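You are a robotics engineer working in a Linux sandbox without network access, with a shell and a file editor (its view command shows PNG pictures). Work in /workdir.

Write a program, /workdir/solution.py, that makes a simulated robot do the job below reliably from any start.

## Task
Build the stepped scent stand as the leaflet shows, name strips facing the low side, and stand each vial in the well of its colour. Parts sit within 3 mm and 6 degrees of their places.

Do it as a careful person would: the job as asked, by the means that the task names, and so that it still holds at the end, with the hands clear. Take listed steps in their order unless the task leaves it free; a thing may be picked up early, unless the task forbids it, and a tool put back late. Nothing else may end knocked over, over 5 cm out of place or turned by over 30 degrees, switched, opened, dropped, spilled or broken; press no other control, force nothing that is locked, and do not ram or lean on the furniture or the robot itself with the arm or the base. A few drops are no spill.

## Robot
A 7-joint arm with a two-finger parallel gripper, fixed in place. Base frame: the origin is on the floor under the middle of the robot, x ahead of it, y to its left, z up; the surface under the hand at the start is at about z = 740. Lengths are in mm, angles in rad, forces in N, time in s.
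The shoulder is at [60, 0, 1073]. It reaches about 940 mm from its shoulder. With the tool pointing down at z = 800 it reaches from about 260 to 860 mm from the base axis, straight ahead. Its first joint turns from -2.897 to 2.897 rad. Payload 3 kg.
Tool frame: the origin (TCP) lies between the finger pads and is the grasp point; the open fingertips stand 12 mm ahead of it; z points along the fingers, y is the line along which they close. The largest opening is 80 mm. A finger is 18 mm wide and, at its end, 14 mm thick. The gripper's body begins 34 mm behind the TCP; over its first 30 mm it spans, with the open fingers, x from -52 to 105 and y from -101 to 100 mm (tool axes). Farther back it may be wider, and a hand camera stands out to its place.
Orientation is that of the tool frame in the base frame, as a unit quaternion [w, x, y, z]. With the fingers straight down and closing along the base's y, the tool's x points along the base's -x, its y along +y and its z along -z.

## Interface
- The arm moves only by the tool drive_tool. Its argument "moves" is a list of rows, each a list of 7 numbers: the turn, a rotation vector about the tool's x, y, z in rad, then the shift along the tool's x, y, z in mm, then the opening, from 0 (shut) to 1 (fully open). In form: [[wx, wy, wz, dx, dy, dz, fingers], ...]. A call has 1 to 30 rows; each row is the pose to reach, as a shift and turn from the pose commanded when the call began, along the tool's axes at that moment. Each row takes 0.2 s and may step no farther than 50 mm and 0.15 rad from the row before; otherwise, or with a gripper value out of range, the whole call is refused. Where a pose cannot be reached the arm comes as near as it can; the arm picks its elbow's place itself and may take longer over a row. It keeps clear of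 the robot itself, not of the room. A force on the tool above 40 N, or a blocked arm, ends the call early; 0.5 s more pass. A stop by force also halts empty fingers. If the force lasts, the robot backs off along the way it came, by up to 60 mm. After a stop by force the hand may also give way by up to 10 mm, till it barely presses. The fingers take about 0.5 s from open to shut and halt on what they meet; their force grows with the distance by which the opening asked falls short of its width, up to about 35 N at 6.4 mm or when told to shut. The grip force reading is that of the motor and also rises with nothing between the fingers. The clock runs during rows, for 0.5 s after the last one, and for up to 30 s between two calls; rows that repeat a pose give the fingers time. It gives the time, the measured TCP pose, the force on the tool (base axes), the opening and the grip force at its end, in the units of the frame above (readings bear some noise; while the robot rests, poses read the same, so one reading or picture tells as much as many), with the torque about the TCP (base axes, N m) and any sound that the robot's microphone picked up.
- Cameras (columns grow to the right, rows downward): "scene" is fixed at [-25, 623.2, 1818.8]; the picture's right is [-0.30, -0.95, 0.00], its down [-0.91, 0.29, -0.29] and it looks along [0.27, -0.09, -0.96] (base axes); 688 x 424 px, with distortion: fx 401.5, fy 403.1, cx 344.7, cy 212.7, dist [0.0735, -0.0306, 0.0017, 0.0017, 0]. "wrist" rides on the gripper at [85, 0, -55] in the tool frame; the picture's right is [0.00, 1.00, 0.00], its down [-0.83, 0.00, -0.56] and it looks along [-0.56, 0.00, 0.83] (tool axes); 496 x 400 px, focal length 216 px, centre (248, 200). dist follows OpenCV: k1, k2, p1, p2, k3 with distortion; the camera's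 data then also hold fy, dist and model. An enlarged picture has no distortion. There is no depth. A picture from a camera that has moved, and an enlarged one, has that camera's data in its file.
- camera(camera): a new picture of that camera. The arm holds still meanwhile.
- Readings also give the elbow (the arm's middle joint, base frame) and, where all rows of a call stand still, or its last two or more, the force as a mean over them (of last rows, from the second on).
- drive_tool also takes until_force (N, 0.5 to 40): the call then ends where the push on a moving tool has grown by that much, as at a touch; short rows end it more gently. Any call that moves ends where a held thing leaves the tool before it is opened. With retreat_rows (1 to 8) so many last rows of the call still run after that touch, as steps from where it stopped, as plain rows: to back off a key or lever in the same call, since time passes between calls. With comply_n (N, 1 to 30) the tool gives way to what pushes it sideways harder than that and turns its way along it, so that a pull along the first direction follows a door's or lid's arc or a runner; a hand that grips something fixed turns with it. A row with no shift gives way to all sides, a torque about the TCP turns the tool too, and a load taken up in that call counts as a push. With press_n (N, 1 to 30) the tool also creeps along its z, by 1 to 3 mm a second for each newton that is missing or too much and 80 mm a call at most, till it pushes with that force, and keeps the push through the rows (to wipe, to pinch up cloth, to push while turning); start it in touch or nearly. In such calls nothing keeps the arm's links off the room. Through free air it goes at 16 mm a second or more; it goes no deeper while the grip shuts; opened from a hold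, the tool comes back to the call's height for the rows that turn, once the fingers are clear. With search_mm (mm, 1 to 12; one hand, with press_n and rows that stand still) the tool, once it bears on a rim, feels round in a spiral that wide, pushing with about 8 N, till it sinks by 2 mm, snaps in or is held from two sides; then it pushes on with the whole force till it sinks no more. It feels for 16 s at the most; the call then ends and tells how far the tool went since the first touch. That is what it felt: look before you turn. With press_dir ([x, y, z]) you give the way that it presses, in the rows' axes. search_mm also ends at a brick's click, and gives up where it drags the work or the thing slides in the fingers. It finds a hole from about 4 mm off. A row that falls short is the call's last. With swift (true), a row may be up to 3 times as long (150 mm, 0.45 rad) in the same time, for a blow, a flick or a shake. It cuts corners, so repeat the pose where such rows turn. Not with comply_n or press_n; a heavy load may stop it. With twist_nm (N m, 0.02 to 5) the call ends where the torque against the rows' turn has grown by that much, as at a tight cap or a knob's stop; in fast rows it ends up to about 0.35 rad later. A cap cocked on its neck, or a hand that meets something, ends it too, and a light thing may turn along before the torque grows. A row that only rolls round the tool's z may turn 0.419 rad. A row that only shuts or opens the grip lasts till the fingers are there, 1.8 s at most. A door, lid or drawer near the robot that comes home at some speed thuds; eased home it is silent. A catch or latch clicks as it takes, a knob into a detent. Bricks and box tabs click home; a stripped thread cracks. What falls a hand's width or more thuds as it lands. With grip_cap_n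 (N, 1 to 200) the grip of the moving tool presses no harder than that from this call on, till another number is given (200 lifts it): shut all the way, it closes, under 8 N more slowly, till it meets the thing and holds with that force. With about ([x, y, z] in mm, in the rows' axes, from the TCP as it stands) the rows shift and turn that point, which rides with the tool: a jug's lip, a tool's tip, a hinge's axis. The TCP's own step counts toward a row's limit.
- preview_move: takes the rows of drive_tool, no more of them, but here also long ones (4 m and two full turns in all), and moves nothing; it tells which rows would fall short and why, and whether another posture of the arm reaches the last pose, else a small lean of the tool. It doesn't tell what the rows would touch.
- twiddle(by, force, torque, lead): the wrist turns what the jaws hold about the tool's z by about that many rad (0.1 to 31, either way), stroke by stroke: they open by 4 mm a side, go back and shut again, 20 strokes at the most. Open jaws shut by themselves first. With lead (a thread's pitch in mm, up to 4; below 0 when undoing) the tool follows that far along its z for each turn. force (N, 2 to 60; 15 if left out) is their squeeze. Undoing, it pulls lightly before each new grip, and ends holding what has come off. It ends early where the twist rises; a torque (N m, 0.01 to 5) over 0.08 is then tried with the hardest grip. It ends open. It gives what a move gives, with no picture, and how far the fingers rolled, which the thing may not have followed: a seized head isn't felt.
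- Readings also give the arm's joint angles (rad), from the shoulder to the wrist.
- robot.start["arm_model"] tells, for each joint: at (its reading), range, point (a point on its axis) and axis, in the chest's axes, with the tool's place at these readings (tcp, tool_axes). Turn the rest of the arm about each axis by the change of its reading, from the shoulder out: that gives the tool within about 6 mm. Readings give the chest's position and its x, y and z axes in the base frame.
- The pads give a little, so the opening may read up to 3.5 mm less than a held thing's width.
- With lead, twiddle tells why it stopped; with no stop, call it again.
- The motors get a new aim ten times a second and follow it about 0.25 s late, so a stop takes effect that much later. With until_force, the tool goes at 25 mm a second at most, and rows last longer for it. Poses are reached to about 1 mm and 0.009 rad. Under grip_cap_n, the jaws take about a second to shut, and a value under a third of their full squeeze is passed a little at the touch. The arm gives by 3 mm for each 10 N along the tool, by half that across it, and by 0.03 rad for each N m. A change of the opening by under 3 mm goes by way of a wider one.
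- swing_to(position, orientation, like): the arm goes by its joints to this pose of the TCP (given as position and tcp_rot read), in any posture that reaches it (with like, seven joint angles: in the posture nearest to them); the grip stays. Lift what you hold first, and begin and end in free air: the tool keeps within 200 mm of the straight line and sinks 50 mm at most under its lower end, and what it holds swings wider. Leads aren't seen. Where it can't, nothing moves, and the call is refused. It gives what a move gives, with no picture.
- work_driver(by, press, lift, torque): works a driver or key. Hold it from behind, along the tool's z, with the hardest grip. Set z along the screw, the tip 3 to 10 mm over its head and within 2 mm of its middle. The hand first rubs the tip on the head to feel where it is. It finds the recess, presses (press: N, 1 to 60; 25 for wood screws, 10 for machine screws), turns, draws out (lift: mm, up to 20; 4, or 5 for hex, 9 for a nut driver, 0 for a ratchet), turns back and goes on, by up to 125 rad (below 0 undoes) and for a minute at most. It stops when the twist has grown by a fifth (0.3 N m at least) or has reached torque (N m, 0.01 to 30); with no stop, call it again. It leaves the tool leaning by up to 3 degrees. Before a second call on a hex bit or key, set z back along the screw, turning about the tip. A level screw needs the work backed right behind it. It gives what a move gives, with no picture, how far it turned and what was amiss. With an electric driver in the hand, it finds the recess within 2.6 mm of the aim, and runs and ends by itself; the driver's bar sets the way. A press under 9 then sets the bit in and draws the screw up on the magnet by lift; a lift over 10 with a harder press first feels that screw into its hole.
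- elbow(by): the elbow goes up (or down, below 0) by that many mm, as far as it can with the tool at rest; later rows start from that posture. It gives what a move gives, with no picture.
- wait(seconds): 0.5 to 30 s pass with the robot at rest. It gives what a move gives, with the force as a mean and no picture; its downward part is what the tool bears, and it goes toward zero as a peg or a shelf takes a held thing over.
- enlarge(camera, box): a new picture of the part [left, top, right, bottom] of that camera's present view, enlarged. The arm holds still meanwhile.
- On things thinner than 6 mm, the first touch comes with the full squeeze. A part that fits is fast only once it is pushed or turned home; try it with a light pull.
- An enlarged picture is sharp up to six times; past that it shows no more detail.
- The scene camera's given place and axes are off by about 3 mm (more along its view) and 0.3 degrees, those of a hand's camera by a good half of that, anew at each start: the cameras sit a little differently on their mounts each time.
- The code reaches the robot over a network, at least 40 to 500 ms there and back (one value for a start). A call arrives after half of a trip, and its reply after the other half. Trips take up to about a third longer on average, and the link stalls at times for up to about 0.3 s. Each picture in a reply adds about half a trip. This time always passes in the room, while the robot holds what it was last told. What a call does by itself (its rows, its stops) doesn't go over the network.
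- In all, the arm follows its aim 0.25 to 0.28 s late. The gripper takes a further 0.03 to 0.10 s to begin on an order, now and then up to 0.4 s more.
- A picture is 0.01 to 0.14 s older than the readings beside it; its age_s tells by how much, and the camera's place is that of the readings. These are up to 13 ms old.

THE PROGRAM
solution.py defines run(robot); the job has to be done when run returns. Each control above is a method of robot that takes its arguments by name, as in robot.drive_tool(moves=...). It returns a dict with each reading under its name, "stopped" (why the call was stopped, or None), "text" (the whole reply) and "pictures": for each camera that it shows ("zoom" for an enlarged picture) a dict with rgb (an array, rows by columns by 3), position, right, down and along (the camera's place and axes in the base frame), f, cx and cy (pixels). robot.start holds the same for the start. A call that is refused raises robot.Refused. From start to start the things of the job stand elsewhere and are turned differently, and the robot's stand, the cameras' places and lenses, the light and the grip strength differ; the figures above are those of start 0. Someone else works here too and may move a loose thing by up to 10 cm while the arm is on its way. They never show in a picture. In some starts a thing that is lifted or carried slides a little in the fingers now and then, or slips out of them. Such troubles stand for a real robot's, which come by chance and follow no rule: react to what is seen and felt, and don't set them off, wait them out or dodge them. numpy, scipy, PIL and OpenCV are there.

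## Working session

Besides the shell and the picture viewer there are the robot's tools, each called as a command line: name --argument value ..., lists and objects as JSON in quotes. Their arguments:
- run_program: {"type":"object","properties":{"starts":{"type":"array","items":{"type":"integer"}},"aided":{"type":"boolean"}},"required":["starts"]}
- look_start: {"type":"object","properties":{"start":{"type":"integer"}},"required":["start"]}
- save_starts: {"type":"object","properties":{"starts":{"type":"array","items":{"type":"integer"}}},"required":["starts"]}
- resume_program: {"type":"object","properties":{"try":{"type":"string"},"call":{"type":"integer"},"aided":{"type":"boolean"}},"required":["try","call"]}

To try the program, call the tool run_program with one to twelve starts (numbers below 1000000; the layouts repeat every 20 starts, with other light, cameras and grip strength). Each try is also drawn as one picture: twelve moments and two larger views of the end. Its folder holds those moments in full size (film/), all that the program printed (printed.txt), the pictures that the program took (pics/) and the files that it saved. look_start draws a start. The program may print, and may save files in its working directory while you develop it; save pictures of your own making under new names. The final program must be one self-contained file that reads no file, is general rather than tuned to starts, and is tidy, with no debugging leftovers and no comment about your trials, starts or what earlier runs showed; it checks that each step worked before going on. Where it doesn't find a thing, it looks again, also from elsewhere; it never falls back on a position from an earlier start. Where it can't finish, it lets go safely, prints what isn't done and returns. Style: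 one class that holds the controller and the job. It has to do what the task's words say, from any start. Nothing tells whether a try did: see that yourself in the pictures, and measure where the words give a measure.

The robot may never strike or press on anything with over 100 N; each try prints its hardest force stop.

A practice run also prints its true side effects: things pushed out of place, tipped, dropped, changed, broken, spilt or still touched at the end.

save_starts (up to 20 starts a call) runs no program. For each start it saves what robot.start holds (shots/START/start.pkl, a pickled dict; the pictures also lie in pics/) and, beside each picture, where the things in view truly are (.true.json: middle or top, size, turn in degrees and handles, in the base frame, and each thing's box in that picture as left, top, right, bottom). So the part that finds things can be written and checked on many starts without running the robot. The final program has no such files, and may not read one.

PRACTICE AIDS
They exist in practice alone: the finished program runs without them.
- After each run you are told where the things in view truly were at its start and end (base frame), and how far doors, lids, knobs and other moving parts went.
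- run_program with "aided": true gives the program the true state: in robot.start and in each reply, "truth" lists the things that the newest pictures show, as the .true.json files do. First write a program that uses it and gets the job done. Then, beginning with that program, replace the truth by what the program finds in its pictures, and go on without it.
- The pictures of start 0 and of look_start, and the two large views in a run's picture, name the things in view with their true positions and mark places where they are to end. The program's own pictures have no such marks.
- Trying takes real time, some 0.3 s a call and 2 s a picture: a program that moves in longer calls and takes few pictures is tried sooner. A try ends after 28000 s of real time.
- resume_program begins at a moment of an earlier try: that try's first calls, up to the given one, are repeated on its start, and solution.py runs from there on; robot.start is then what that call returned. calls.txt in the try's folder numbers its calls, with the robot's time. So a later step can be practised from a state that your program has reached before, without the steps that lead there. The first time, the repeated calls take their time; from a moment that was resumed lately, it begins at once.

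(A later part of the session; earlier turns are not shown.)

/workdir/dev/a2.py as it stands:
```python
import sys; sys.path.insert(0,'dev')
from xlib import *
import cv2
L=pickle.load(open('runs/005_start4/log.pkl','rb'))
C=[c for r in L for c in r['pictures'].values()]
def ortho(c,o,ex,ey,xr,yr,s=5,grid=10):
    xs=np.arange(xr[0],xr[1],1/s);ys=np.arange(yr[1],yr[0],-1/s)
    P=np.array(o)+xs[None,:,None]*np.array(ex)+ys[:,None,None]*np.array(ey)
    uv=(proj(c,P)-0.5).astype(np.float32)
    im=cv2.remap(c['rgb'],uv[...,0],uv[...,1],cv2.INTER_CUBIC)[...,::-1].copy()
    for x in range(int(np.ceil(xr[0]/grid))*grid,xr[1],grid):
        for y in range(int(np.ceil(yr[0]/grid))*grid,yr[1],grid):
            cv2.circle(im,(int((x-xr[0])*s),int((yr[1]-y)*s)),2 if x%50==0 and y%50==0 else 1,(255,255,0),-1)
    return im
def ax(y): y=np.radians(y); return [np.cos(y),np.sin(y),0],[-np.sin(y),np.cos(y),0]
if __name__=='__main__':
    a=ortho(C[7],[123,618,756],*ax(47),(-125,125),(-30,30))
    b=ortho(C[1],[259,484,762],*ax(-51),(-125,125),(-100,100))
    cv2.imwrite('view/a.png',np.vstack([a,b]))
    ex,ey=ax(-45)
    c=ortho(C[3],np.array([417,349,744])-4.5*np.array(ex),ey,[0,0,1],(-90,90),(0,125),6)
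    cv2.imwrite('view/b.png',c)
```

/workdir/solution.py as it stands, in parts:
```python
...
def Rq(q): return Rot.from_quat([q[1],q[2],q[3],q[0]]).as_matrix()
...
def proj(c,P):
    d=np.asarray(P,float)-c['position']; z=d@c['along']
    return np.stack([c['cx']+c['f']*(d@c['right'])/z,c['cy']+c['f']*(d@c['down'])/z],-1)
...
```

View /workdir/view/a.png

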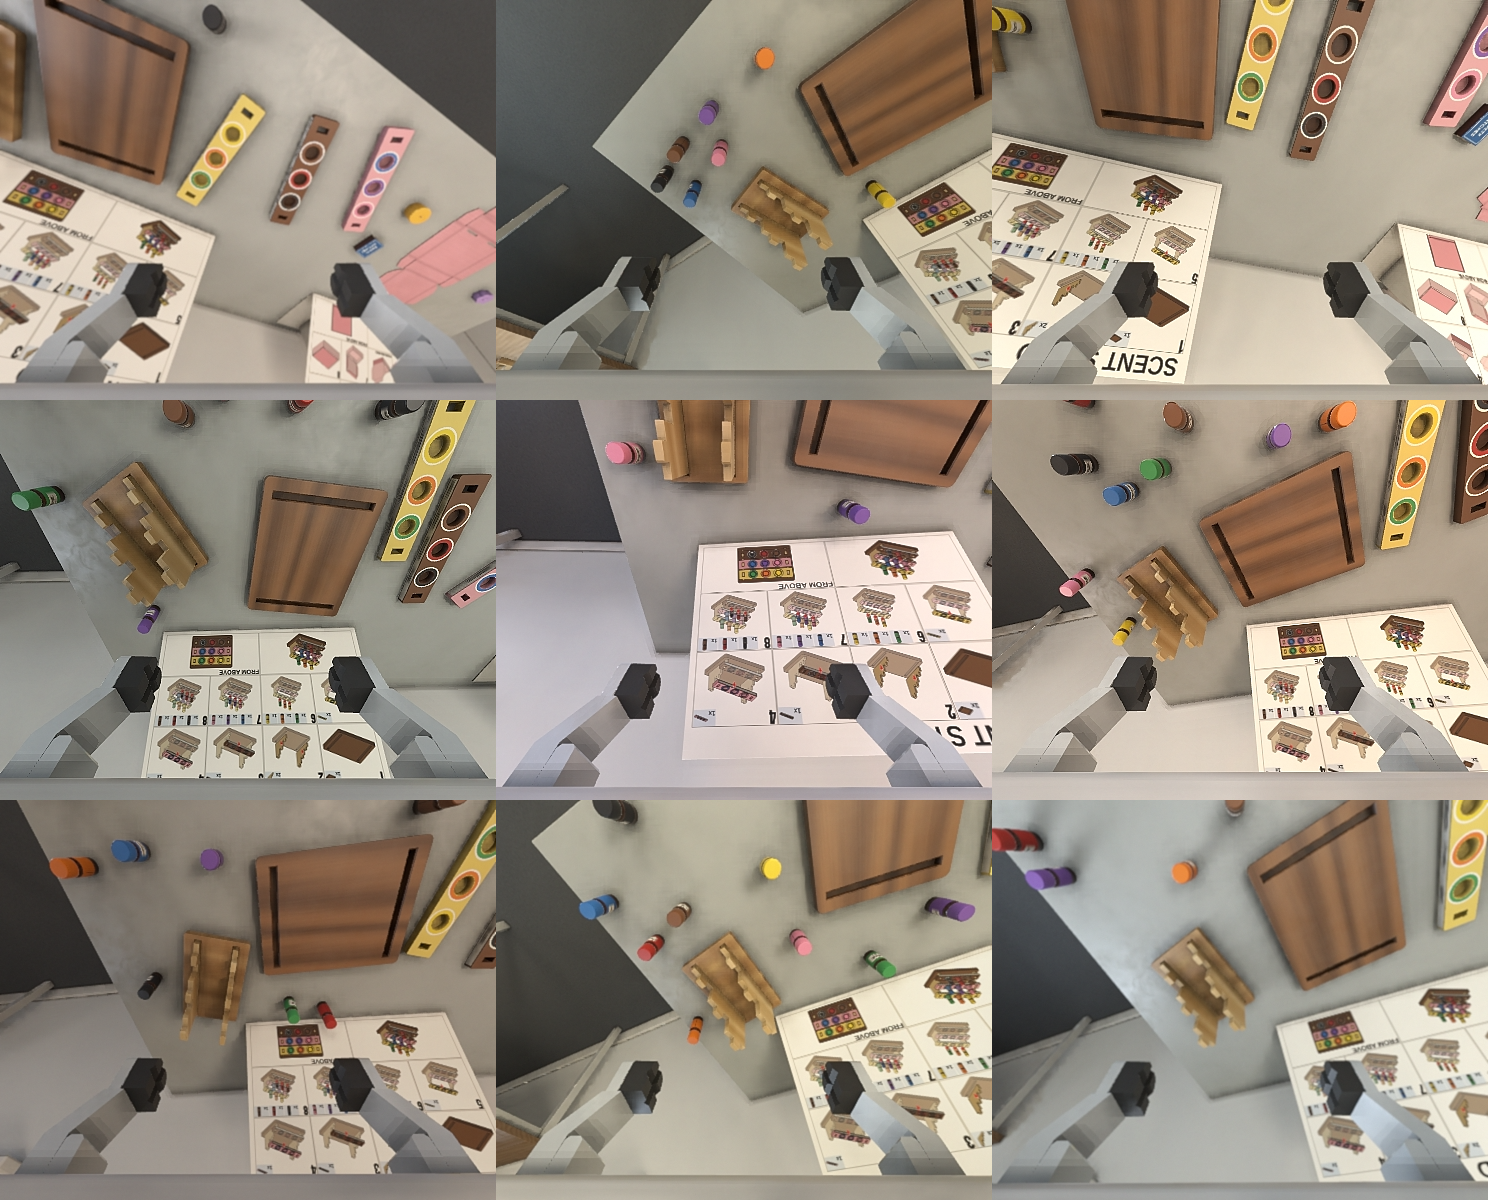

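```bash
cd /workdir; mkdir -p src
cat > src/a_geometry.py <<'E'
"""Builds the stepped scent stand and stands each vial in the well of its colour.

Lengths are in mm and angles in rad. A pose is a 4 x 4 matrix. A part's frame has its
origin under the middle of its foot; in the stand's frame the low side is -y.
"""
from itertools import product
from types import SimpleNamespace as Record

import cv2
import numpy as np
from scipy import fft, ndimage
from scipy.optimize import linear_sum_assignment
from scipy.spatial import ConvexHull
from scipy.spatial.transform import Rotation

DEG = np.pi / 180
X, Y, Z = np.eye(3)


# ---------------------------------------------------------------- poses and solids

def pose(shift=(0, 0, 0), turn=(0, 0, 0)):
    out = np.eye(4)
    out[:3, :3] = cv2.Rodrigues(np.array(turn, float))[0]
    out[:3, 3] = shift
    return out


def inverse(frame):
    out = np.eye(4)
    out[:3, :3] = frame[:3, :3].T
    out[:3, 3] = -frame[:3, 3] @ frame[:3, :3]
    return out


def apply(frame, points):
    return np.asarray(points) @ frame[:3, :3].T + frame[:3, 3]


def raised(frame, height):
    return pose(height * Z) @ frame


def turn_of(frame):
    return Rotation.from_matrix(frame[:3, :3]).as_rotvec()


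def nudge(twist, centre):
    """The motion that turns by twist[3:] about centre and then shifts by twist[:3]."""
    return pose(centre + twist[:3], twist[3:]) @ pose(-centre)


def norm(vectors):
    return np.linalg.norm(vectors, axis=-1)


def unit(vectors):
    return vectors / (norm(vectors)[..., None] + 1e-12)


def wrap(angle, middle=0.0):
    return (angle - middle + np.pi) % (2 * np.pi) - np.pi + middle


def corners(xs, ys, zs):
    return list(product(xs, ys, zs))


def circle(radius, z, x=0.0, sides=24):
    angles = np.arange(sides) * 2 * np.pi / sides
    return [(x + radius * np.cos(a), radius * np.sin(a), z) for a in angles]


def body(*lumps, pitch=5.0):
    """A union of convex lumps, each given by its corners: their planes and edge points."""
    planes, first, points = [], [], []
    for lump in lumps:
        hull = ConvexHull(np.array(lump, float))
        faces, face_of = np.unique(hull.equations.round(5) + 0.0, axis=0, return_inverse=True)
        first.append(sum(map(len, planes)))
        planes.append(faces)
        for i, k in product(range(len(hull.simplices)), range(3)):
            if face_of.flat[i] < face_of.flat[hull.neighbors[i, k]]:
                a, b = hull.points[np.delete(hull.simplices[i], k)]
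                points.append(np.linspace(a, b, int(norm(b - a) / pitch) + 2))
    points = np.unique(np.vstack(points).round(2), axis=0)
    centre = (points.min(0) + points.max(0)) / 2
    return Record(planes=np.vstack(planes), first=first, points=points, centre=centre,
                  radius=norm(points - centre).max(), lumps=[np.array(c, float) for c in lumps])


def outside(solid, points):
    """How far points lie outside a body, at least; negative inside."""
    heights = solid.planes[:, :3] @ points.T + solid.planes[:, 3:]
    return np.min([lump.max(0) for lump in np.split(heights, solid.first[1:])], axis=0)


def gap(a, pose_a, b, pose_b, enough):
    """The distance between two bodies, told only up to `enough`."""
    least = enough
    b_in_a = inverse(pose_a) @ pose_b
    if norm(apply(b_in_a, b.centre) - a.centre) > a.radius + b.radius + enough:
        return least
    for solid, other, frame in ((a, b, b_in_a), (b, a, inverse(b_in_a))):
        points = apply(frame, other.points)
        points = points[norm(points - solid.centre) < solid.radius + enough]
        if len(points):
            least = min(least, outside(solid, points).min())
    return least


def hides(solid, frame, eye, points):
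    """Which points the body hides from the eye."""
    back = inverse(frame)
    normals, offsets = solid.planes[:, :3], solid.planes[:, 3:] + 0.25
    at_point = normals @ apply(back, points).T + offsets
    slope = normals @ apply(back, eye)[:, None] + offsets - at_point + 1e-9
    crossing = -at_point / slope
    hidden = np.zeros(len(points), bool)
    for enters, leaves in zip(np.split(np.where(slope < 0, crossing, 0), solid.first[1:]),
                              np.split(np.where(slope > 0, crossing, 1), solid.first[1:])):
        hidden |= enters.max(0).clip(0) < leaves.min(0).clip(None, 1)
    return hidden


E
cat > src/b_parts.py <<'E'
# ---------------------------------------------------------------- the kit

SLOT_X, SLOT_FLOOR = 92.0, 8.0
RACK_X, RACK_FLOOR = 32.0, 4.0
STEPS = ((-50.0, 26.0), (0.0, 60.0), (50.0, 94.0))  # middle and height, from the low side on
WELLS, WELL_FLOOR = (52.0, 0.0, -52.0), 4.0
ROWS = {"base note shelf": ("black", "red", "brown"),  # from the low step up, in WELLS' order
        "heart note shelf": ("blue", "purple", "pink"),
        "top note shelf": ("green", "orange", "yellow")}


def line(a, b, trim=1.5, pitch=3.0):
    """Samples of an edge that a picture shows: rows of point and direction."""
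    a, b = np.array(a, float), np.array(b, float)
    way = unit(b - a)
    count = int((norm(b - a) - 2 * trim) / pitch) + 2
    return np.hstack([np.linspace(a + trim * way, b - trim * way, count), [way] * count])


def loop(points, **how):
    return np.vstack([line(a, b, **how) for a, b in zip(points, np.roll(points, 1, 0))])


def rectangle(x, half_x, half_y, z, **how):
    return loop([(x + i * half_x, k * half_y, z) for i, k in ((1, 1), (-1, 1), (-1, -1), (1, -1))],
                **how)


def ring(radius, z, x=0.0, sides=32):
    points = np.array(circle(radius, z, x, sides))
    return np.hstack([points, np.cross(Z, points - (x, 0, z)) / radius])


def slotted_board(half_x, half_y, top, slot_x, floor):
    ys, zs = (-half_y, half_y), (0, top)
    return body(corners((-half_x, half_x), ys, (0, floor)),
                corners((5 - slot_x, slot_x - 5), ys, zs),
                *[corners((s * (slot_x + 5), s * half_x), ys, zs) for s in (-1, 1)],
                *[corners((-half_x, half_x), (s * 75.5, s * half_y), zs) for s in (-1, 1)],
                pitch=10)


def base_shape():
    edges = [rectangle(0, 115, 90, 22, trim=9, pitch=4)]
    edges += [rectangle(x, 6, 76.5, 22, pitch=6) for x in (-SLOT_X, SLOT_X)]
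    return Record(body=slotted_board(115, 90, 22, SLOT_X, SLOT_FLOOR), edges=np.vstack(edges),
                  drums=[], skin=corners((-106, -70, -25, 25, 70, 106), (-80, -30, 30, 80), [22]),
                  rests=[pose()])


def rack_shape():
    return Record(body=slotted_board(55, 85, 18, RACK_X, RACK_FLOOR),
                  edges=rectangle(0, 55, 85, 18, trim=6), drums=[],
                  skin=corners((-47, -12, 12, 47), (-78, -40, 0, 40, 78), [18]), rests=[pose()])


def cheek_shape():
    faces = (-4.5, 4.5)
    profile, lumps, skin, edges = [(75, 0), (-75, 0)], [], [], []
    for y, z in STEPS:
        profile += [(y - 25, z), (y - 9, z), (y - 9, z + 16), (y + 9, z + 16), (y + 9, z),
                    (y + 25, z)]
        lumps += [corners(faces, (y - 25, 75), (0, z)),
                  corners(faces, (y - 9, y + 9), (z - 2, z + 13))
                  + corners(faces, (y - 7, y + 7), [z + 16])]
        skin += [(0, y - 17, z), (0, y, z + 16), (0, y + 17, z)]
        skin += corners(faces, (y - 15, y + 15), (z - 6, z / 2 + 6))
    edges += [loop([(x, y, z) for y, z in profile], trim=3) for x in faces]
    crossings = [(75, 0), (-75, 0), (75, STEPS[2][1])]
    for y, z in STEPS:
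        crossings += [(y - 25, z), (y - 7, z + 16), (y + 7, z + 16)]
    edges += [line((-4.5, y, z), (4.5, y, z), pitch=1.6) for y, z in crossings]
    return Record(body=body(*lumps), edges=np.vstack(edges), drums=[], skin=skin,
                  rests=[pose()] + [pose(4.5 * Z, s * 90 * DEG * Y) for s in (-1, 1)])


def shelf_shape():
    edges = [rectangle(0, 110, 22, z, trim=4, pitch=4) for z in (0, 16)]
    edges += [rectangle(x, 5.2, 9.7, z) for x in (-SLOT_X, SLOT_X) for z in (0, 16)]
    edges += [line((x, y, 0), (x, y, 16)) for x in (-109.5, 109.5) for y in (-21.5, 21.5)]
    edges += [ring(radius, 16, x) for x in WELLS for radius in (18.4, 20.5)]
    return Record(body=body(corners((-110, 110), (-22, 22), (0, 16))), edges=np.vstack(edges),
                  drums=[], skin=corners((-103, -80, -26, 26, 80, 103), (-16, 16), (0, 16))
                  + corners(range(-90, 91, 30), [22], [8]),
                  rests=[pose(), pose(16 * Z, np.pi * X)]
                  + [pose(22 * Z, s * 90 * DEG * X) for s in (-1, 1)])


def vial_shape():
    glass, cap = 11.5, 10.0
    return Record(body=body(circle(glass, 0, sides=12) + circle(glass, 42, sides=12),
                            circle(cap, 41, sides=12) + circle(cap, 64, sides=12), pitch=8),
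                  edges=np.vstack([ring(cap, 63.5), ring(cap, 46), ring(glass, 36),
                                   ring(glass, 8)]),
                  drums=[(cap, z) for z in range(48, 63, 2)] + [(glass, z) for z in range(9, 36, 2)],
                  skin=circle(5, 64, sides=8) + circle(cap, 52, sides=12) + circle(cap, 58, sides=12),
                  rests=[pose(), pose(glass * Z, 90 * DEG * Y)])


def leaflet_shape():
    foot, top = (-96, 3), (90, 265)
    sheet = [(-210, *foot), (210, *foot), (210, *top), (-210, *top)]
    skin = [(x, *(np.array(foot) * (1 - k) + np.array(top) * k))
            for x in (-190, -10, 10, 190) for k in (0.08, 0.16, 0.24)]
    return Record(body=body(sheet + corners((-210, 210), (-96, 96), [0]), pitch=12),
                  edges=loop(sheet, pitch=8), drums=[], skin=skin, rests=[pose()])


BASE, RACK, CHEEK = base_shape(), rack_shape(), cheek_shape()
SHELF, VIAL, LEAFLET = shelf_shape(), vial_shape(), leaflet_shape()


E
cat > src/c_arm.py <<'E'
# ---------------------------------------------------------------- the robot

UPPER_ARM, FOREARM, FOREARM_BEND = 326.6, 392.8, 12.1 * DEG
WRIST_BACK, WRIST_SIDE = 207.0, 88.0
FULL_OPENING = 80.0

HAND = body(corners((-19, 19), (-101, 101), [-34]) + corners((-32, 32), (-104, 104), [-100]),
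            corners((-52, -20), (-18, 18), (-84, -42)),
            corners((74, 106), (-16, 16), (-80, -46)),
            corners([30], (-8, 8), (-102, -86)) + corners([80], (-8, 8), (-82, -64)),
            corners((-42, 42), (-94, 106), (-136, -100)),
            circle(50, -100, sides=10) + circle(50, -290, sides=10), pitch=12)
WRIST = body(corners((-300, 55), (-125, 125), (-58, 58)), pitch=25)


def fingers(opening):
    lumps = []
    for side in (-1, 1):
        def section(half_x, inner, outer, z):
            return corners((-half_x, half_x), side * (opening / 2 + np.array([inner, outer])), [z])
        knuckle = section(9.5, 0, 16, -9)
        lumps += [section(6.5, 0, 14, 12) + section(9, 0, 14, 9.5) + knuckle,
                  knuckle + section(11, 10, 26.5, -24) + section(11, 8, 26.5, -36)]
    return body(*lumps)


E
cat > dev/build.py <<'E'
import glob,sys
s=''.join(open(f).read() for f in sorted(glob.glob('/workdir/src/*.py')))
open('/workdir/dev/sol.py','w').write(s)
if len(sys.argv)>1:
    if sys.argv[1]!='final':
        for f in sys.argv[1:]: s+='\n\n'+open(f).read()
    open('/workdir/solution.py','w').write(s)
E
python3 dev/build.py; cat > dev/a5.py <<'E'
from a2 import *
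import sol
L=pickle.load(open('runs/006_start4/log.pkl','rb'))
Z=[r for r in L if 'zoom' in r['pictures']]
out=[]
for r,off in ((Z[0],(-3,1)),(Z[1],(-3,1)),(Z[3],(-3,1))):
    c=r['pictures']['zoom'];T=np.eye(4);T[:3,:3]=Rq(r['pose'][1]);T[:3,3]=r['pose'][0]
    T[:3,3]+=-4*c['right']-4.5*c['down']
    im=c['rgb'][...,::-1].copy()
    for l in sol.HAND.lumps+sol.fingers(8.6).lumps:
        h=cv2.convexHull((proj(c,sol.apply(T,l))*16).astype(np.int32)); cv2.polylines(im,[h],True,(0,255,0),1,cv2.LINE_AA,4)
    out.append(im)
W=[r for r in L if 'wrist' in r['pictures']]
r=W[0];c=r['pictures']['wrist'];T=np.eye(4);T[:3,:3]=Rq(r['pose'][1]);T[:3,3]=r['pose'][0]
im=np.zeros_like(out[0]);im[:400,:496]=c['rgb'][...,::-1]
for l in sol.HAND.lumps[:1]+sol.fingers(32.1).lumps:
    l=l[l[:,2]>-40]
    h=cv2.convexHull((proj(c,sol.apply(T,l))*16).astype(np.int32)); cv2.polylines(im,[h],True,(0,255,0),1,cv2.LINE_AA,4)
out.append(im)
cv2.imwrite('view/a.png',np.vstack([np.hstack(out[:2]),np.hstack(out[2:])]))
# vial profile
L=pickle.load(open('runs/005_start4/log.pkl','rb'))
C=[c for r in L for c in r['pictures'].values()]
o=[]
for c,p in ((C[1],(376,554)),(C[5],(376,554)),(C[5],(546,293)),(C[3],(342,223)),(W[1]['pictures']['wrist'],(376,554))):
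    p=np.array([*p,740.]);v=p+[0,0,32]-c['position'];e=np.cross(v,[0,0,1]);e/=np.linalg.norm(e)
    print(np.degrees(np.arcsin(-v[2]/np.linalg.norm(v))))
    o.append(ortho(c,p,e,[0,0,1],(-20,20),(-20,90),5))
cv2.imwrite('view/b.png',np.hstack(o))
E
python3 dev/a5.py
```

```text
36.06555063714937
32.18709220629291
47.082858964712024
47.29923660034924
25.150305477842707
```

View /workdir/view/a.png

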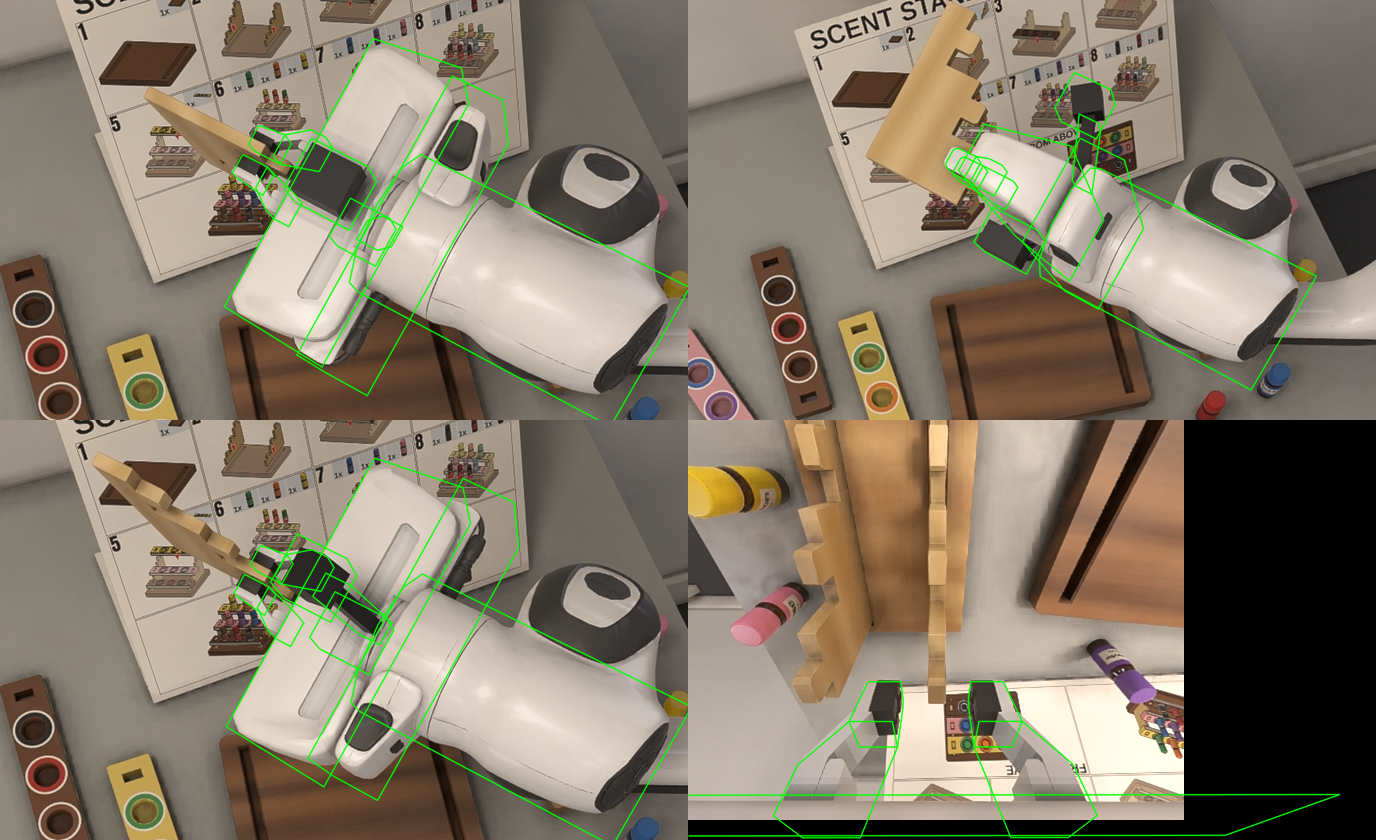

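View /workdir/view/b.png

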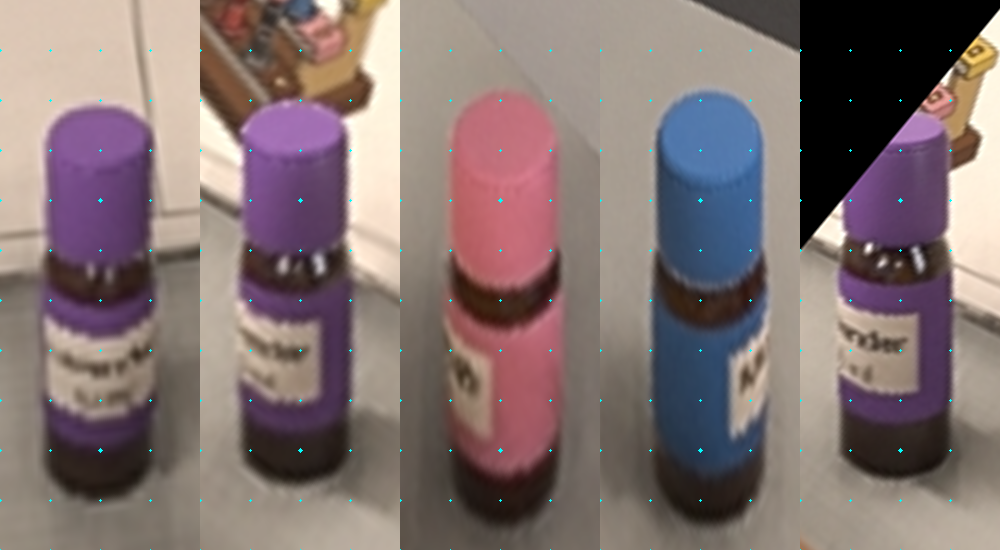

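```bash
cd /workdir; python3 - <<'E'
p='src/b_parts.py';s=open(p).read()
a=s.index('def vial_shape');b=s.index('def leaflet_shape')
s=s[:a]+'''def vial_shape():
    glass, cap = 11.2, 10.3
    solid = body(circle(glass, 0, sides=12) + circle(glass, 42, sides=12),
                 circle(cap, 41, sides=12) + circle(cap, 64, sides=12), pitch=8)
    edges = [ring(cap - 0.3, 63.8), ring(cap, 45.3), ring(glass, 37.5), ring(glass, 11)]
    drums = [(cap, z) for z in range(48, 63, 2)] + [(glass, z) for z in range(9, 38, 2)]
    skin = circle(5, 64, sides=8) + circle(cap, 51, sides=12) + circle(cap, 58, sides=12)
    return Record(body=solid, edges=np.vstack(edges), drums=drums, skin=skin,
                  rests=[pose(), pose(glass * Z, 90 * DEG * Y)])


'''+s[b:]
open(p,'w').write(s)
E
cat > src/d_vision.py <<'E'
# ---------------------------------------------------------------- seeing

OPPONENT = np.float32([[0.33, 0.34, 0.33], [0.7, -0.7, 0], [0.45, 0.45, -0.9]])
FAINT_EDGE = 2.5  # grey levels per pixel


def project(view, points):
    """Pixels and depths of points."""
    local = apply(inverse(view.camera), points)
    depth = local[..., 2].clip(1e-3)
    return local[..., :2] * view.f / depth[..., None] + view.centre, depth


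def sample(image, pixels, blend=cv2.INTER_LINEAR):
    return cv2.remap(image, pixels.clip(-9, 9999).astype(np.float32), None, blend)


def make_view(picture, mount, tool, opening):
    """A picture with its camera's pose, its gradients and the pixels clear of the hand."""
    given = pose(picture["position"])
    given[:3, :3] = np.transpose([picture["right"], picture["down"], picture["along"]])
    view = Record(given=given, camera=given @ mount, f=picture["f"], tool=tool,
                  centre=np.array([picture["cx"], picture["cy"]]) - 0.5)
    rgb = cv2.GaussianBlur(np.float32(picture["rgb"]), (0, 0), 0.7)
    clear = np.pad(np.ones((rgb.shape[0] - 6, rgb.shape[1] - 6), np.uint8), 3)
    for lump in fingers(opening).lumps + HAND.lumps[:1]:
        pixels = project(view, apply(tool, lump[lump[:, 2] > -40]))[0]
        hull = cv2.convexHull(pixels.astype(np.int32))
        cv2.fillConvexPoly(clear, hull, 0)
        cv2.polylines(clear, [hull], True, 0, int(view.f / 30))
    view.clear = clear
    channels = rgb @ OPPONENT.T
    view.slopes = [cv2.Scharr(channels, cv2.CV_32F, *way, scale=1 / 32) for way in ((1, 0), (0, 1))]
    plain = (clear > 0) & (rgb.min(2) > 0.72 * rgb.max(2)) & (rgb.min(2) > 80)
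    view.colour = rgb / np.float32(np.median(rgb[plain], 0) if plain.sum() > 500 else 170)
    return view


def in_sight(view, points, blockers):
    """Which points the picture shows; blockers are pairs of body and pose."""
    pixels, depth = project(view, points)
    seen = (sample(view.clear, pixels[None], cv2.INTER_NEAREST)[0] > 0) & (depth > 15)
    eye = view.camera[:3, 3]
    rays = unit(points - eye)
    for solid, frame in blockers:
        middle = apply(frame, solid.centre) - eye
        near = seen & (middle @ middle - (rays @ middle) ** 2 < solid.radius ** 2)
        if near.any():
            seen[near] = ~hides(solid, frame, eye, points[near])
    return seen


def outline(shape, frame, eye):
    """A shape's edge samples, with the flanks of its round parts as seen from the eye."""
    edges = [shape.edges]
    x, y, _ = apply(inverse(frame), eye)
    for (radius, z), side in product(shape.drums if np.hypot(x, y) > 15 else [], (-1, 1)):
        angle = np.arctan2(y, x) + side * np.arccos(radius / np.hypot(x, y))
        edges.append([[radius * np.cos(angle), radius * np.sin(angle), z, 0, 0, 1]])
    edges = np.concatenate(edges)
    return apply(frame, edges[:, :3]), edges[:, 3:] @ frame[:3, :3].T


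def match_edges(view, members, blockers, floor, centre, spread):
    """Looks across each visible edge of the members (shape, pose) for edges in the picture.

    Gives, per sample, the offsets and strengths of the edges found, the sample's weight,
    and how its offset follows a twist of the members about the centre.
    """
    eye, axes = view.camera[:3, 3], view.camera[:3, :3]
    points, ways = map(np.vstack, zip(*[outline(*member, eye) for member in members]))
    seen = points[:, 2] > floor + 1.5
    seen &= in_sight(view, points, [(s.body, frame) for s, frame in members] + blockers)
    if not seen.any():
        return None
    points, ways = points[seen], ways[seen]
    pixels, depth = project(view, points)
    along = project(view, points + ways)[0] - pixels
    weight, along = norm(along).clip(0, 1), unit(along)
    across = along[:, ::-1] * (1, -1)
    pull = np.c_[across * view.f, -np.sum(across * (pixels - view.centre), 1)] @ axes.T
    pull /= depth[:, None]
    jacobian = np.hstack([pull, np.cross(points - centre, pull)])

    reach = np.ceil(np.clip(2.5 * norm(jacobian * spread).max() + 3, 4, 40))
    offsets = np.arange(-reach, reach + 0.1, 0.5)
    probes = pixels[:, None] + offsets[:, None] * across[:, None]
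    gx, gy = (sample(slope, probes, cv2.INTER_CUBIC) for slope in view.slopes)
    total = np.sum(gx ** 2 + gy ** 2, 2)
    power = np.sum((gx * across[:, :1, None] + gy * across[:, 1:, None]) ** 2, 2)
    before, here, after = power[:, :-2], power[:, 1:-1], power[:, 2:]
    strength = (4 * power - 3 * total).clip(0) / (total + FAINT_EDGE ** 2)
    strength *= np.sqrt(power / (ndimage.maximum_filter1d(power, 13) + 1e-9))
    strength = strength[:, 1:-1] * (here > before) * (here >= after)
    where = offsets[1:-1] + 0.25 * (after - before) / (2 * here - before - after).clip(1e-6)
    best = np.argsort(-strength, 1)[:, :int(3 + reach / 4)]
    return (np.take_along_axis(where, best, 1).clip(-99, 99), np.take_along_axis(strength, best, 1),
            weight, jacobian)


def pull_of_edges(where, strength, weight, moved, blur):
    """Each sample's offset to its likeliest edge, and how far to trust that."""
    vote = strength * np.exp(-0.5 * ((where - moved[:, None]) / blur) ** 2)
    return where[np.arange(len(where)), vote.argmax(1)], vote.max(1) * weight


def fit(members, views, blockers, floor, spread, rounds=2):
    """Moves the members as one onto their edges in the views.

    spread holds the expected errors along and about the base axes. Gives the motion,
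    the share of the visible edges that the pictures bear out, and their amount.
    """
    spread = np.array(spread, float) + 1e-6
    centre = apply(members[0][1], members[0][0].body.centre)
    chance = np.random.default_rng(0)
    twist = np.zeros(6)
    result = Record(motion=pose(), score=0.0, amount=0.0)
    for lap in range(rounds):
        moved = [(shape, nudge(twist, centre) @ frame) for shape, frame in members]
        found = [match_edges(view, moved, blockers, floor, centre, spread / (1 + 2 * lap))
                 for view in views]
        if not any(found):
            break
        where, strength, weight, jacobian = map(np.concatenate, zip(*filter(None, found)))
        step = np.zeros(6)
        scatter = np.median(norm(jacobian * spread))
        some = chance.permutation(len(where))[:200]
        for scale in (1.2, 0.6, 0.3) if lap == 0 and scatter > 0.7 else ():
            trials = step + np.vstack([np.zeros(6), chance.normal(size=(300, 6))]) * spread * scale
            miss = np.float32(where[some]) - np.float32(trials @ jacobian[some].T)[..., None]
            votes = strength[some] * np.exp(-0.5 * (miss / max(1, 0.3 * scale * float(scatter))) ** 2)
            step = trials[np.argmax(votes.max(2) @ weight[some] / weight[some].sum()
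                                    - 0.003 * np.sum((trials / spread) ** 2, 1))]
        for blur in (1.5, 1.5, 1.2, 1.2, 1.0, 1.0, 0.8, 0.8):
            offset, trust = pull_of_edges(where, strength, weight, jacobian @ step, blur)
            step = np.linalg.solve(jacobian.T * trust @ jacobian + np.diag(spread ** -2),
                                   jacobian.T @ (trust * offset) - twist / spread ** 2)
        twist += step
        result = Record(motion=nudge(twist, centre), score=trust.sum() / weight.sum(),
                        amount=weight.sum())
    return result


def colours_at(points, views, blockers):
    """The colours seen at the points, as multiples of each picture's plain grey."""
    seen = [sample(view.colour, project(view, points)[0][None])[0][in_sight(view, points, blockers)]
            for view in views]
    return np.vstack(seen)


def make_chart(views, low, high, cell=2.0):
    """A grid over the table on which the views are laid together, level by level."""
    size = [fft.next_fast_len(int(n)) for n in (np.array(high) - low) / cell]
    return Record(views=views, low=np.array(low, float), cell=cell, size=size, levels={})


def flatten(chart, view, image, z):
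    """A picture laid on the chart at height z, and how much each cell of it counts."""
    plane = np.array([[chart.cell, 0, chart.low[0]], [0, chart.cell, chart.low[1]],
                      [0, 0, z], [0, 0, 1]])
    lens = np.array([[view.f, 0, view.centre[0]], [0, view.f, view.centre[1]], [0, 0, 1]])
    warp = lens @ inverse(view.camera)[:3] @ plane
    flat, clear = (cv2.warpPerspective(layer, warp, chart.size,
                                       flags=cv2.INTER_LINEAR | cv2.WARP_INVERSE_MAP)
                   for layer in (image, view.clear))
    columns, rows = (np.arange(n, dtype=np.float32) for n in chart.size)
    a, b, c = map(float, warp[2])
    depth = a * columns + b * rows[:, None] + c
    detail = float(view.f ** 2 * max(view.camera[2, 3] - z, 1)) / depth.clip(30) ** 3
    return flat, clear * (depth > 30) * detail.clip(0, 0.5)


def edge_map(chart, z):
    """Edges that the views agree on at height z: unit numbers with twice the edge's angle."""
    if z not in chart.levels:
        total, weights = 0, 0.03
        for view in chart.views:
            flat, weight = flatten(chart, view, view.colour @ (160 * OPPONENT.T), z)
            gx, gy = (cv2.Scharr(flat, cv2.CV_32F, *way, scale=1 / 32) for way in ((1, 0), (0, 1)))
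            xx, yy, xy = (cv2.transform(p, np.ones((1, 3))) for p in (gx * gx, gy * gy, gx * gy))
            total += (yy - xx - 2j * xy) * (weight / (xx + yy + 2 * FAINT_EDGE ** 2))
            weights += weight
        chart.levels[z] = fft.fft2(total / weights)
    return chart.levels[z]


def sweep(chart, shape, rest, floor, count):
    """The likeliest poses of a shape that rests in one way on a floor."""
    points, ways = outline(shape, rest, 1e4 * Z)
    shown = (abs(ways[:, 2]) < 0.5) & (points[:, 2] > 1.5)
    shown &= ~hides(shape.body, rest, 1e4 * Z, points)
    points, ways = points[shown], ways[shown]
    tall = points[:, 2].max() > 70
    if not tall:
        top = points[:, 2] > points[:, 2].max() - 12
        points, ways = points[top], ways[top]
        points[:, 2] = np.median(points[:, 2])
    round_about = bool(shape.drums) and rest[2, 2] > 0.9
    radius = norm(points[:, :2]).max()
    best = np.full(chart.size[::-1], -1, np.float32)
    heading = np.zeros_like(best)
    for yaw in [0] if round_about else np.arange(0, 2 * np.pi, 2 * chart.cell / radius):
        turn = pose(turn=yaw * Z)
        cells = np.round(apply(turn, points)[:, :2] / chart.cell).astype(int) % chart.size
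        twice = (apply(turn, ways) @ (1, 1j, 0)) ** 2
        spectrum = 0
        for z in np.unique(points[:, 2].round()):
            stencil = np.zeros(best.shape, np.complex64)
            level = points[:, 2].round() == z
            np.add.at(stencil, (cells[level, 1], cells[level, 0]), twice[level])
            spectrum += edge_map(chart, round(floor + z)) * fft.fft2(stencil).conj()
        score = fft.ifft2(spectrum).real
        heading[score > best] = yaw
        best = np.maximum(best, score)
    peaks = np.argwhere((best == ndimage.maximum_filter(best, 9)) & (best > 0.05 * len(points)))
    peaks = sorted(peaks, key=lambda peak: -best[tuple(peak)])[:count]
    return [pose((*(chart.low + peak[::-1] * chart.cell), floor), heading[tuple(peak)] * Z) @ rest
            for peak in peaks]


E
python3 dev/build.py; cat > dev/ds.py <<'E'
import sys; sys.path.insert(0,'/workdir/dev')
import pickle,time,json
from sol import *
np.set_printoptions(suppress=True,linewidth=170,precision=2)
def tool_of(r):
    q=r['tcp_rot'];T=pose(r['position']);T[:3,:3]=Rotation.from_quat([*q[1:],q[0]]).as_matrix();return T
def load(s):
    L=pickle.load(open(f'/workdir/runs/008_start{s}/log.pkl','rb'))
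    T={};V=[]
    for r in L:
        t=r.get('truth',[])
        if isinstance(t,dict): t=t.get('things',t)
        for x in t: T[x['name'],tuple(x['centre'])]=x
        if 'position' in r: last=r
        if 'wrist' in r['pictures']: V.append(make_view(r['pictures']['wrist'],pose(),tool_of(last),last['width'])); V[-1].rgb=r['pictures']['wrist']['rgb']
    return V,[(x['name'],pose((*x['centre'][:2],x['foot_top_z'][0]),x['yaw']*DEG*Z)) for x in T.values()]
def draw(v,members,blockers=(),k=2):
    im=cv2.resize(v.rgb[...,::-1].copy(),None,fx=k,fy=k,interpolation=cv2.INTER_CUBIC)
    B=[(s.body,f) for s,f in members]+list(blockers)
    for s,f in members:
        P,_=outline(s,f,v.camera[:3,3]);P=P[in_sight(v,P,B)]
        for u in project(v,P)[0]: 
            u=np.round((u+.5)*k-.5).astype(int); im[u[1],u[0]]=(0,255,0)
    return im
E
cat > dev/t1.py <<'E'
from ds import *
for s in map(int,sys.argv[1:]):
    V,T=load(s)
    P=np.array([v.camera[:2,3] for v in V]); lo,hi=P.min(0)-200,P.max(0)+400
    ch=make_chart(V,lo,hi); ch4=make_chart(V,lo,hi,4.)
    for key,shape,n,c in (('slotted',BASE,3,ch),('rack',RACK,3,ch),('shelf',SHELF,10,ch),('vial',VIAL,25,ch),('leaflet',LEAFLET,6,ch4)):
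        t=time.time();C=sweep(c,shape,pose(),740,n)
        G=[f for nm,f in T if key in nm]
        print(s,key,'%.1fs'%(time.time()-t),[int(min(norm(f[:2,3]-g[:2,3]) for g in G)) if G else -1 for f in C])
E
python3 dev/t1.py 20 23 26 28
```

```text
20 slotted 1.2s [0, 27, 30]
20 rack 0.9s [0, 156, 225]
20 shelf 1.0s [0, 2, 0, 50, 47, 49, 48, 46, 50, 100]
20 vial 0.1s [1, 2, 2, 2, 2, 2, 2, 0, 1, 254, 551, 316, 241, 282, 217, 385, 137, 67, 139, 192, 213, 248, 406, 287, 19]
20 leaflet 0.4s [481, 760, 811, 834, 743, 462]
23 slotted 1.1s [6, 23, 81]
23 rack 0.8s [6, 297, 23]
23 shelf 0.9s [4, 5, 4, 46, 55, 50, 53, 45, 51, 106]
23 vial 0.1s [5, 5, 4, 5, 4, 4, 6, 4, 7, 557, 144, 168, 128, 49, 152, 116, 423, 420, 320, 409, 322, 150, 579, 578, 339]
23 leaflet 0.3s [-1, -1, -1, -1, -1, -1]
26 slotted 1.1s [2, 64, 229]
26 rack 0.8s [1, 246, 217]
26 shelf 0.9s [1, 2, 1, 50, 51, 47, 48, 48, 48, 102]
26 vial 0.1s [1, 1, 1, 2, 1, 3, 0, 3, 2, 66, 542, 75, 63, 83, 383, 135, 28, 294, 268, 171, 247, 249, 149, 74, 150]
26 leaflet 0.4s [488, 723, 736, 711, 464, 500]
28 slotted 1.1s [2, 93, 57]
28 rack 0.8s [1, 207, 385]
28 shelf 0.9s [3, 2, 3, 50, 50, 49, 51, 50, 49, 101]
28 vial 0.1s [2, 2, 2, 2, 2, 2, 3, 3, 2, 732, 330, 361, 603, 224, 264, 353, 147, 288, 397, 391, 380, 289, 490, 91, 370]
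28 leaflet 0.4s [672, 613, 585, 543, 726, 499]
```

```bash
cd /workdir; cat > dev/t2.py <<'E'
from ds import *
out=[]
for s in (24,22,28,20):
    V,T=load(s)
    G=[f for nm,f in T if 'leaflet' in nm][0]
    r=fit([(LEAFLET,G)],V,[],700,[3,3,3,.01,.01,.01]); print(r.score,(inverse(G)@r.motion@G)[:3,3],turn_of(inverse(G)@r.motion@G)/DEG)
    xs=np.arange(-230,230,1/1.4);ks=np.arange(340,-20,-1/1.4)
    a=np.array([0,-96,3.]);b=np.array([0,90,265.]);e=unit(b-a)
    P=apply(G,a+xs[None,:,None]*X+ks[:,None,None]*e)
    tot=0;W=1e-9
    for v in V:
        u,d=project(v,P);w=sample(v.clear,u)*(300/d.clip(30))**3*(d>30)
        tot=tot+sample(v.rgb,u)*w[...,None];W=W+w
    out.append((tot/W[...,None]).astype(np.uint8))
cv2.imwrite('view/a.png',np.vstack([np.hstack(out[:2]),np.hstack(out[2:])])[...,::-1])
E
python3 dev/t2.py
```

```text
Traceback (most recent call last):
  File "/workdir/dev/t2.py", line 6, in <module>
    r=fit([(LEAFLET,G)],V,[],700,[3,3,3,.01,.01,.01]); print(r.score,(inverse(G)@r.motion@G)[:3,3],turn_of(inverse(G)@r.motion@G)/DEG)
  File "/workdir/dev/sol.py", line 387, in fit
    where, strength, weight, jacobian = map(np.concatenate, zip(*filter(None, found)))
    ^^^^^^^^^^^^^^^^^^^^^^^^^^^^^^^^^
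ValueError: all the input array dimensions except for the concatenation axis must match exactly, but along dimension 1, the array at index 0 has size 5 and the array at index 5 has size 6
```

View /workdir/view/a.png

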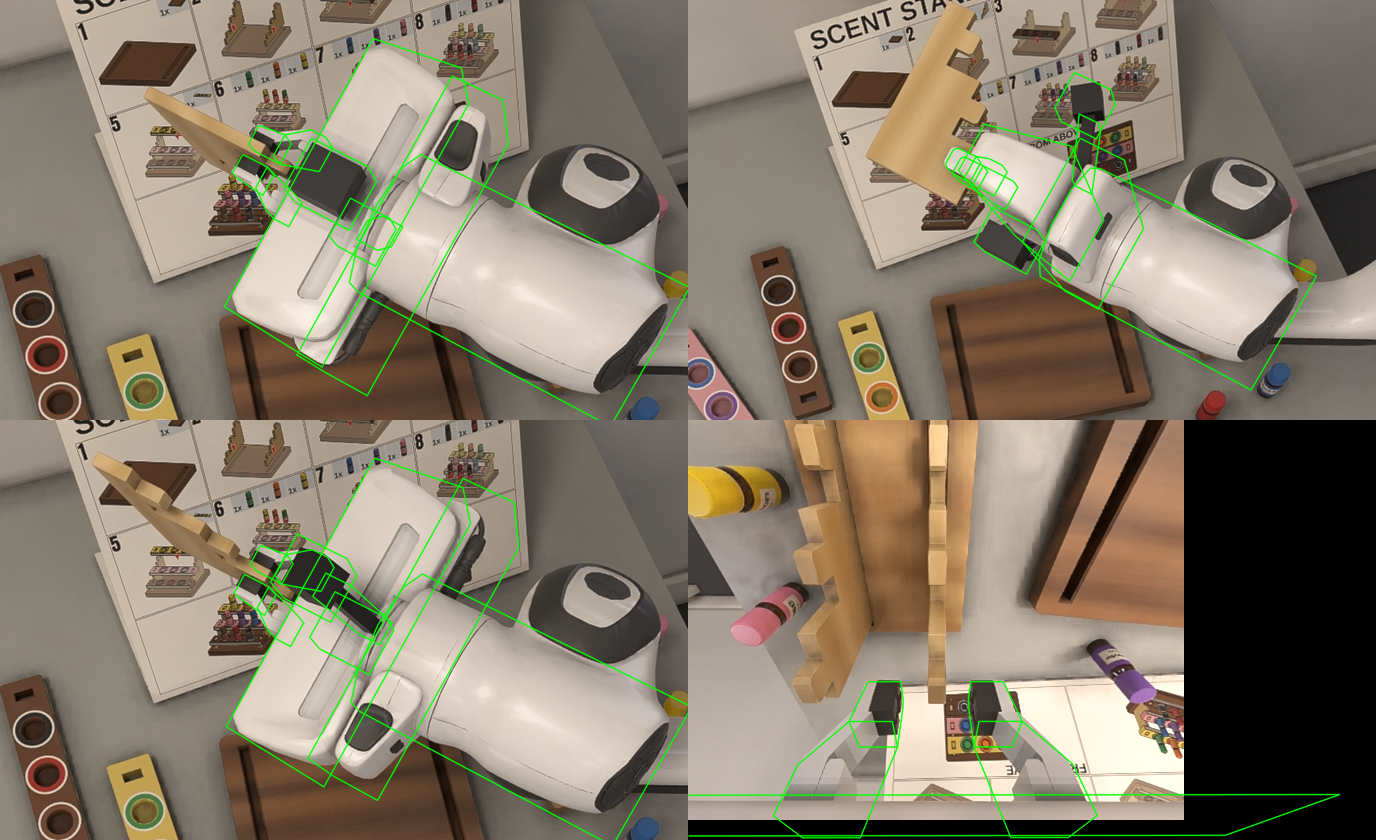

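```bash
cd /workdir; sed -i 's/\[:, :int(3 + reach \/ 4)\]/[:, :8]/' src/d_vision.py; python3 dev/build.py; rm view/a.png; python3 dev/t2.py
```

```text
0.6308596361653606 [0.31 0.98 4.9 ] [ 0.12 -0.02  0.23]
0.7576040889891424 [ 1.29 -0.89  6.03] [ 0.47 -0.18  0.32]
0.6871408013869412 [ 1.65 -4.25  7.13] [ 0.12 -0.11  0.26]
0.7819715957334887 [-2.38  0.21  5.16] [0.81 0.08 0.39]
```

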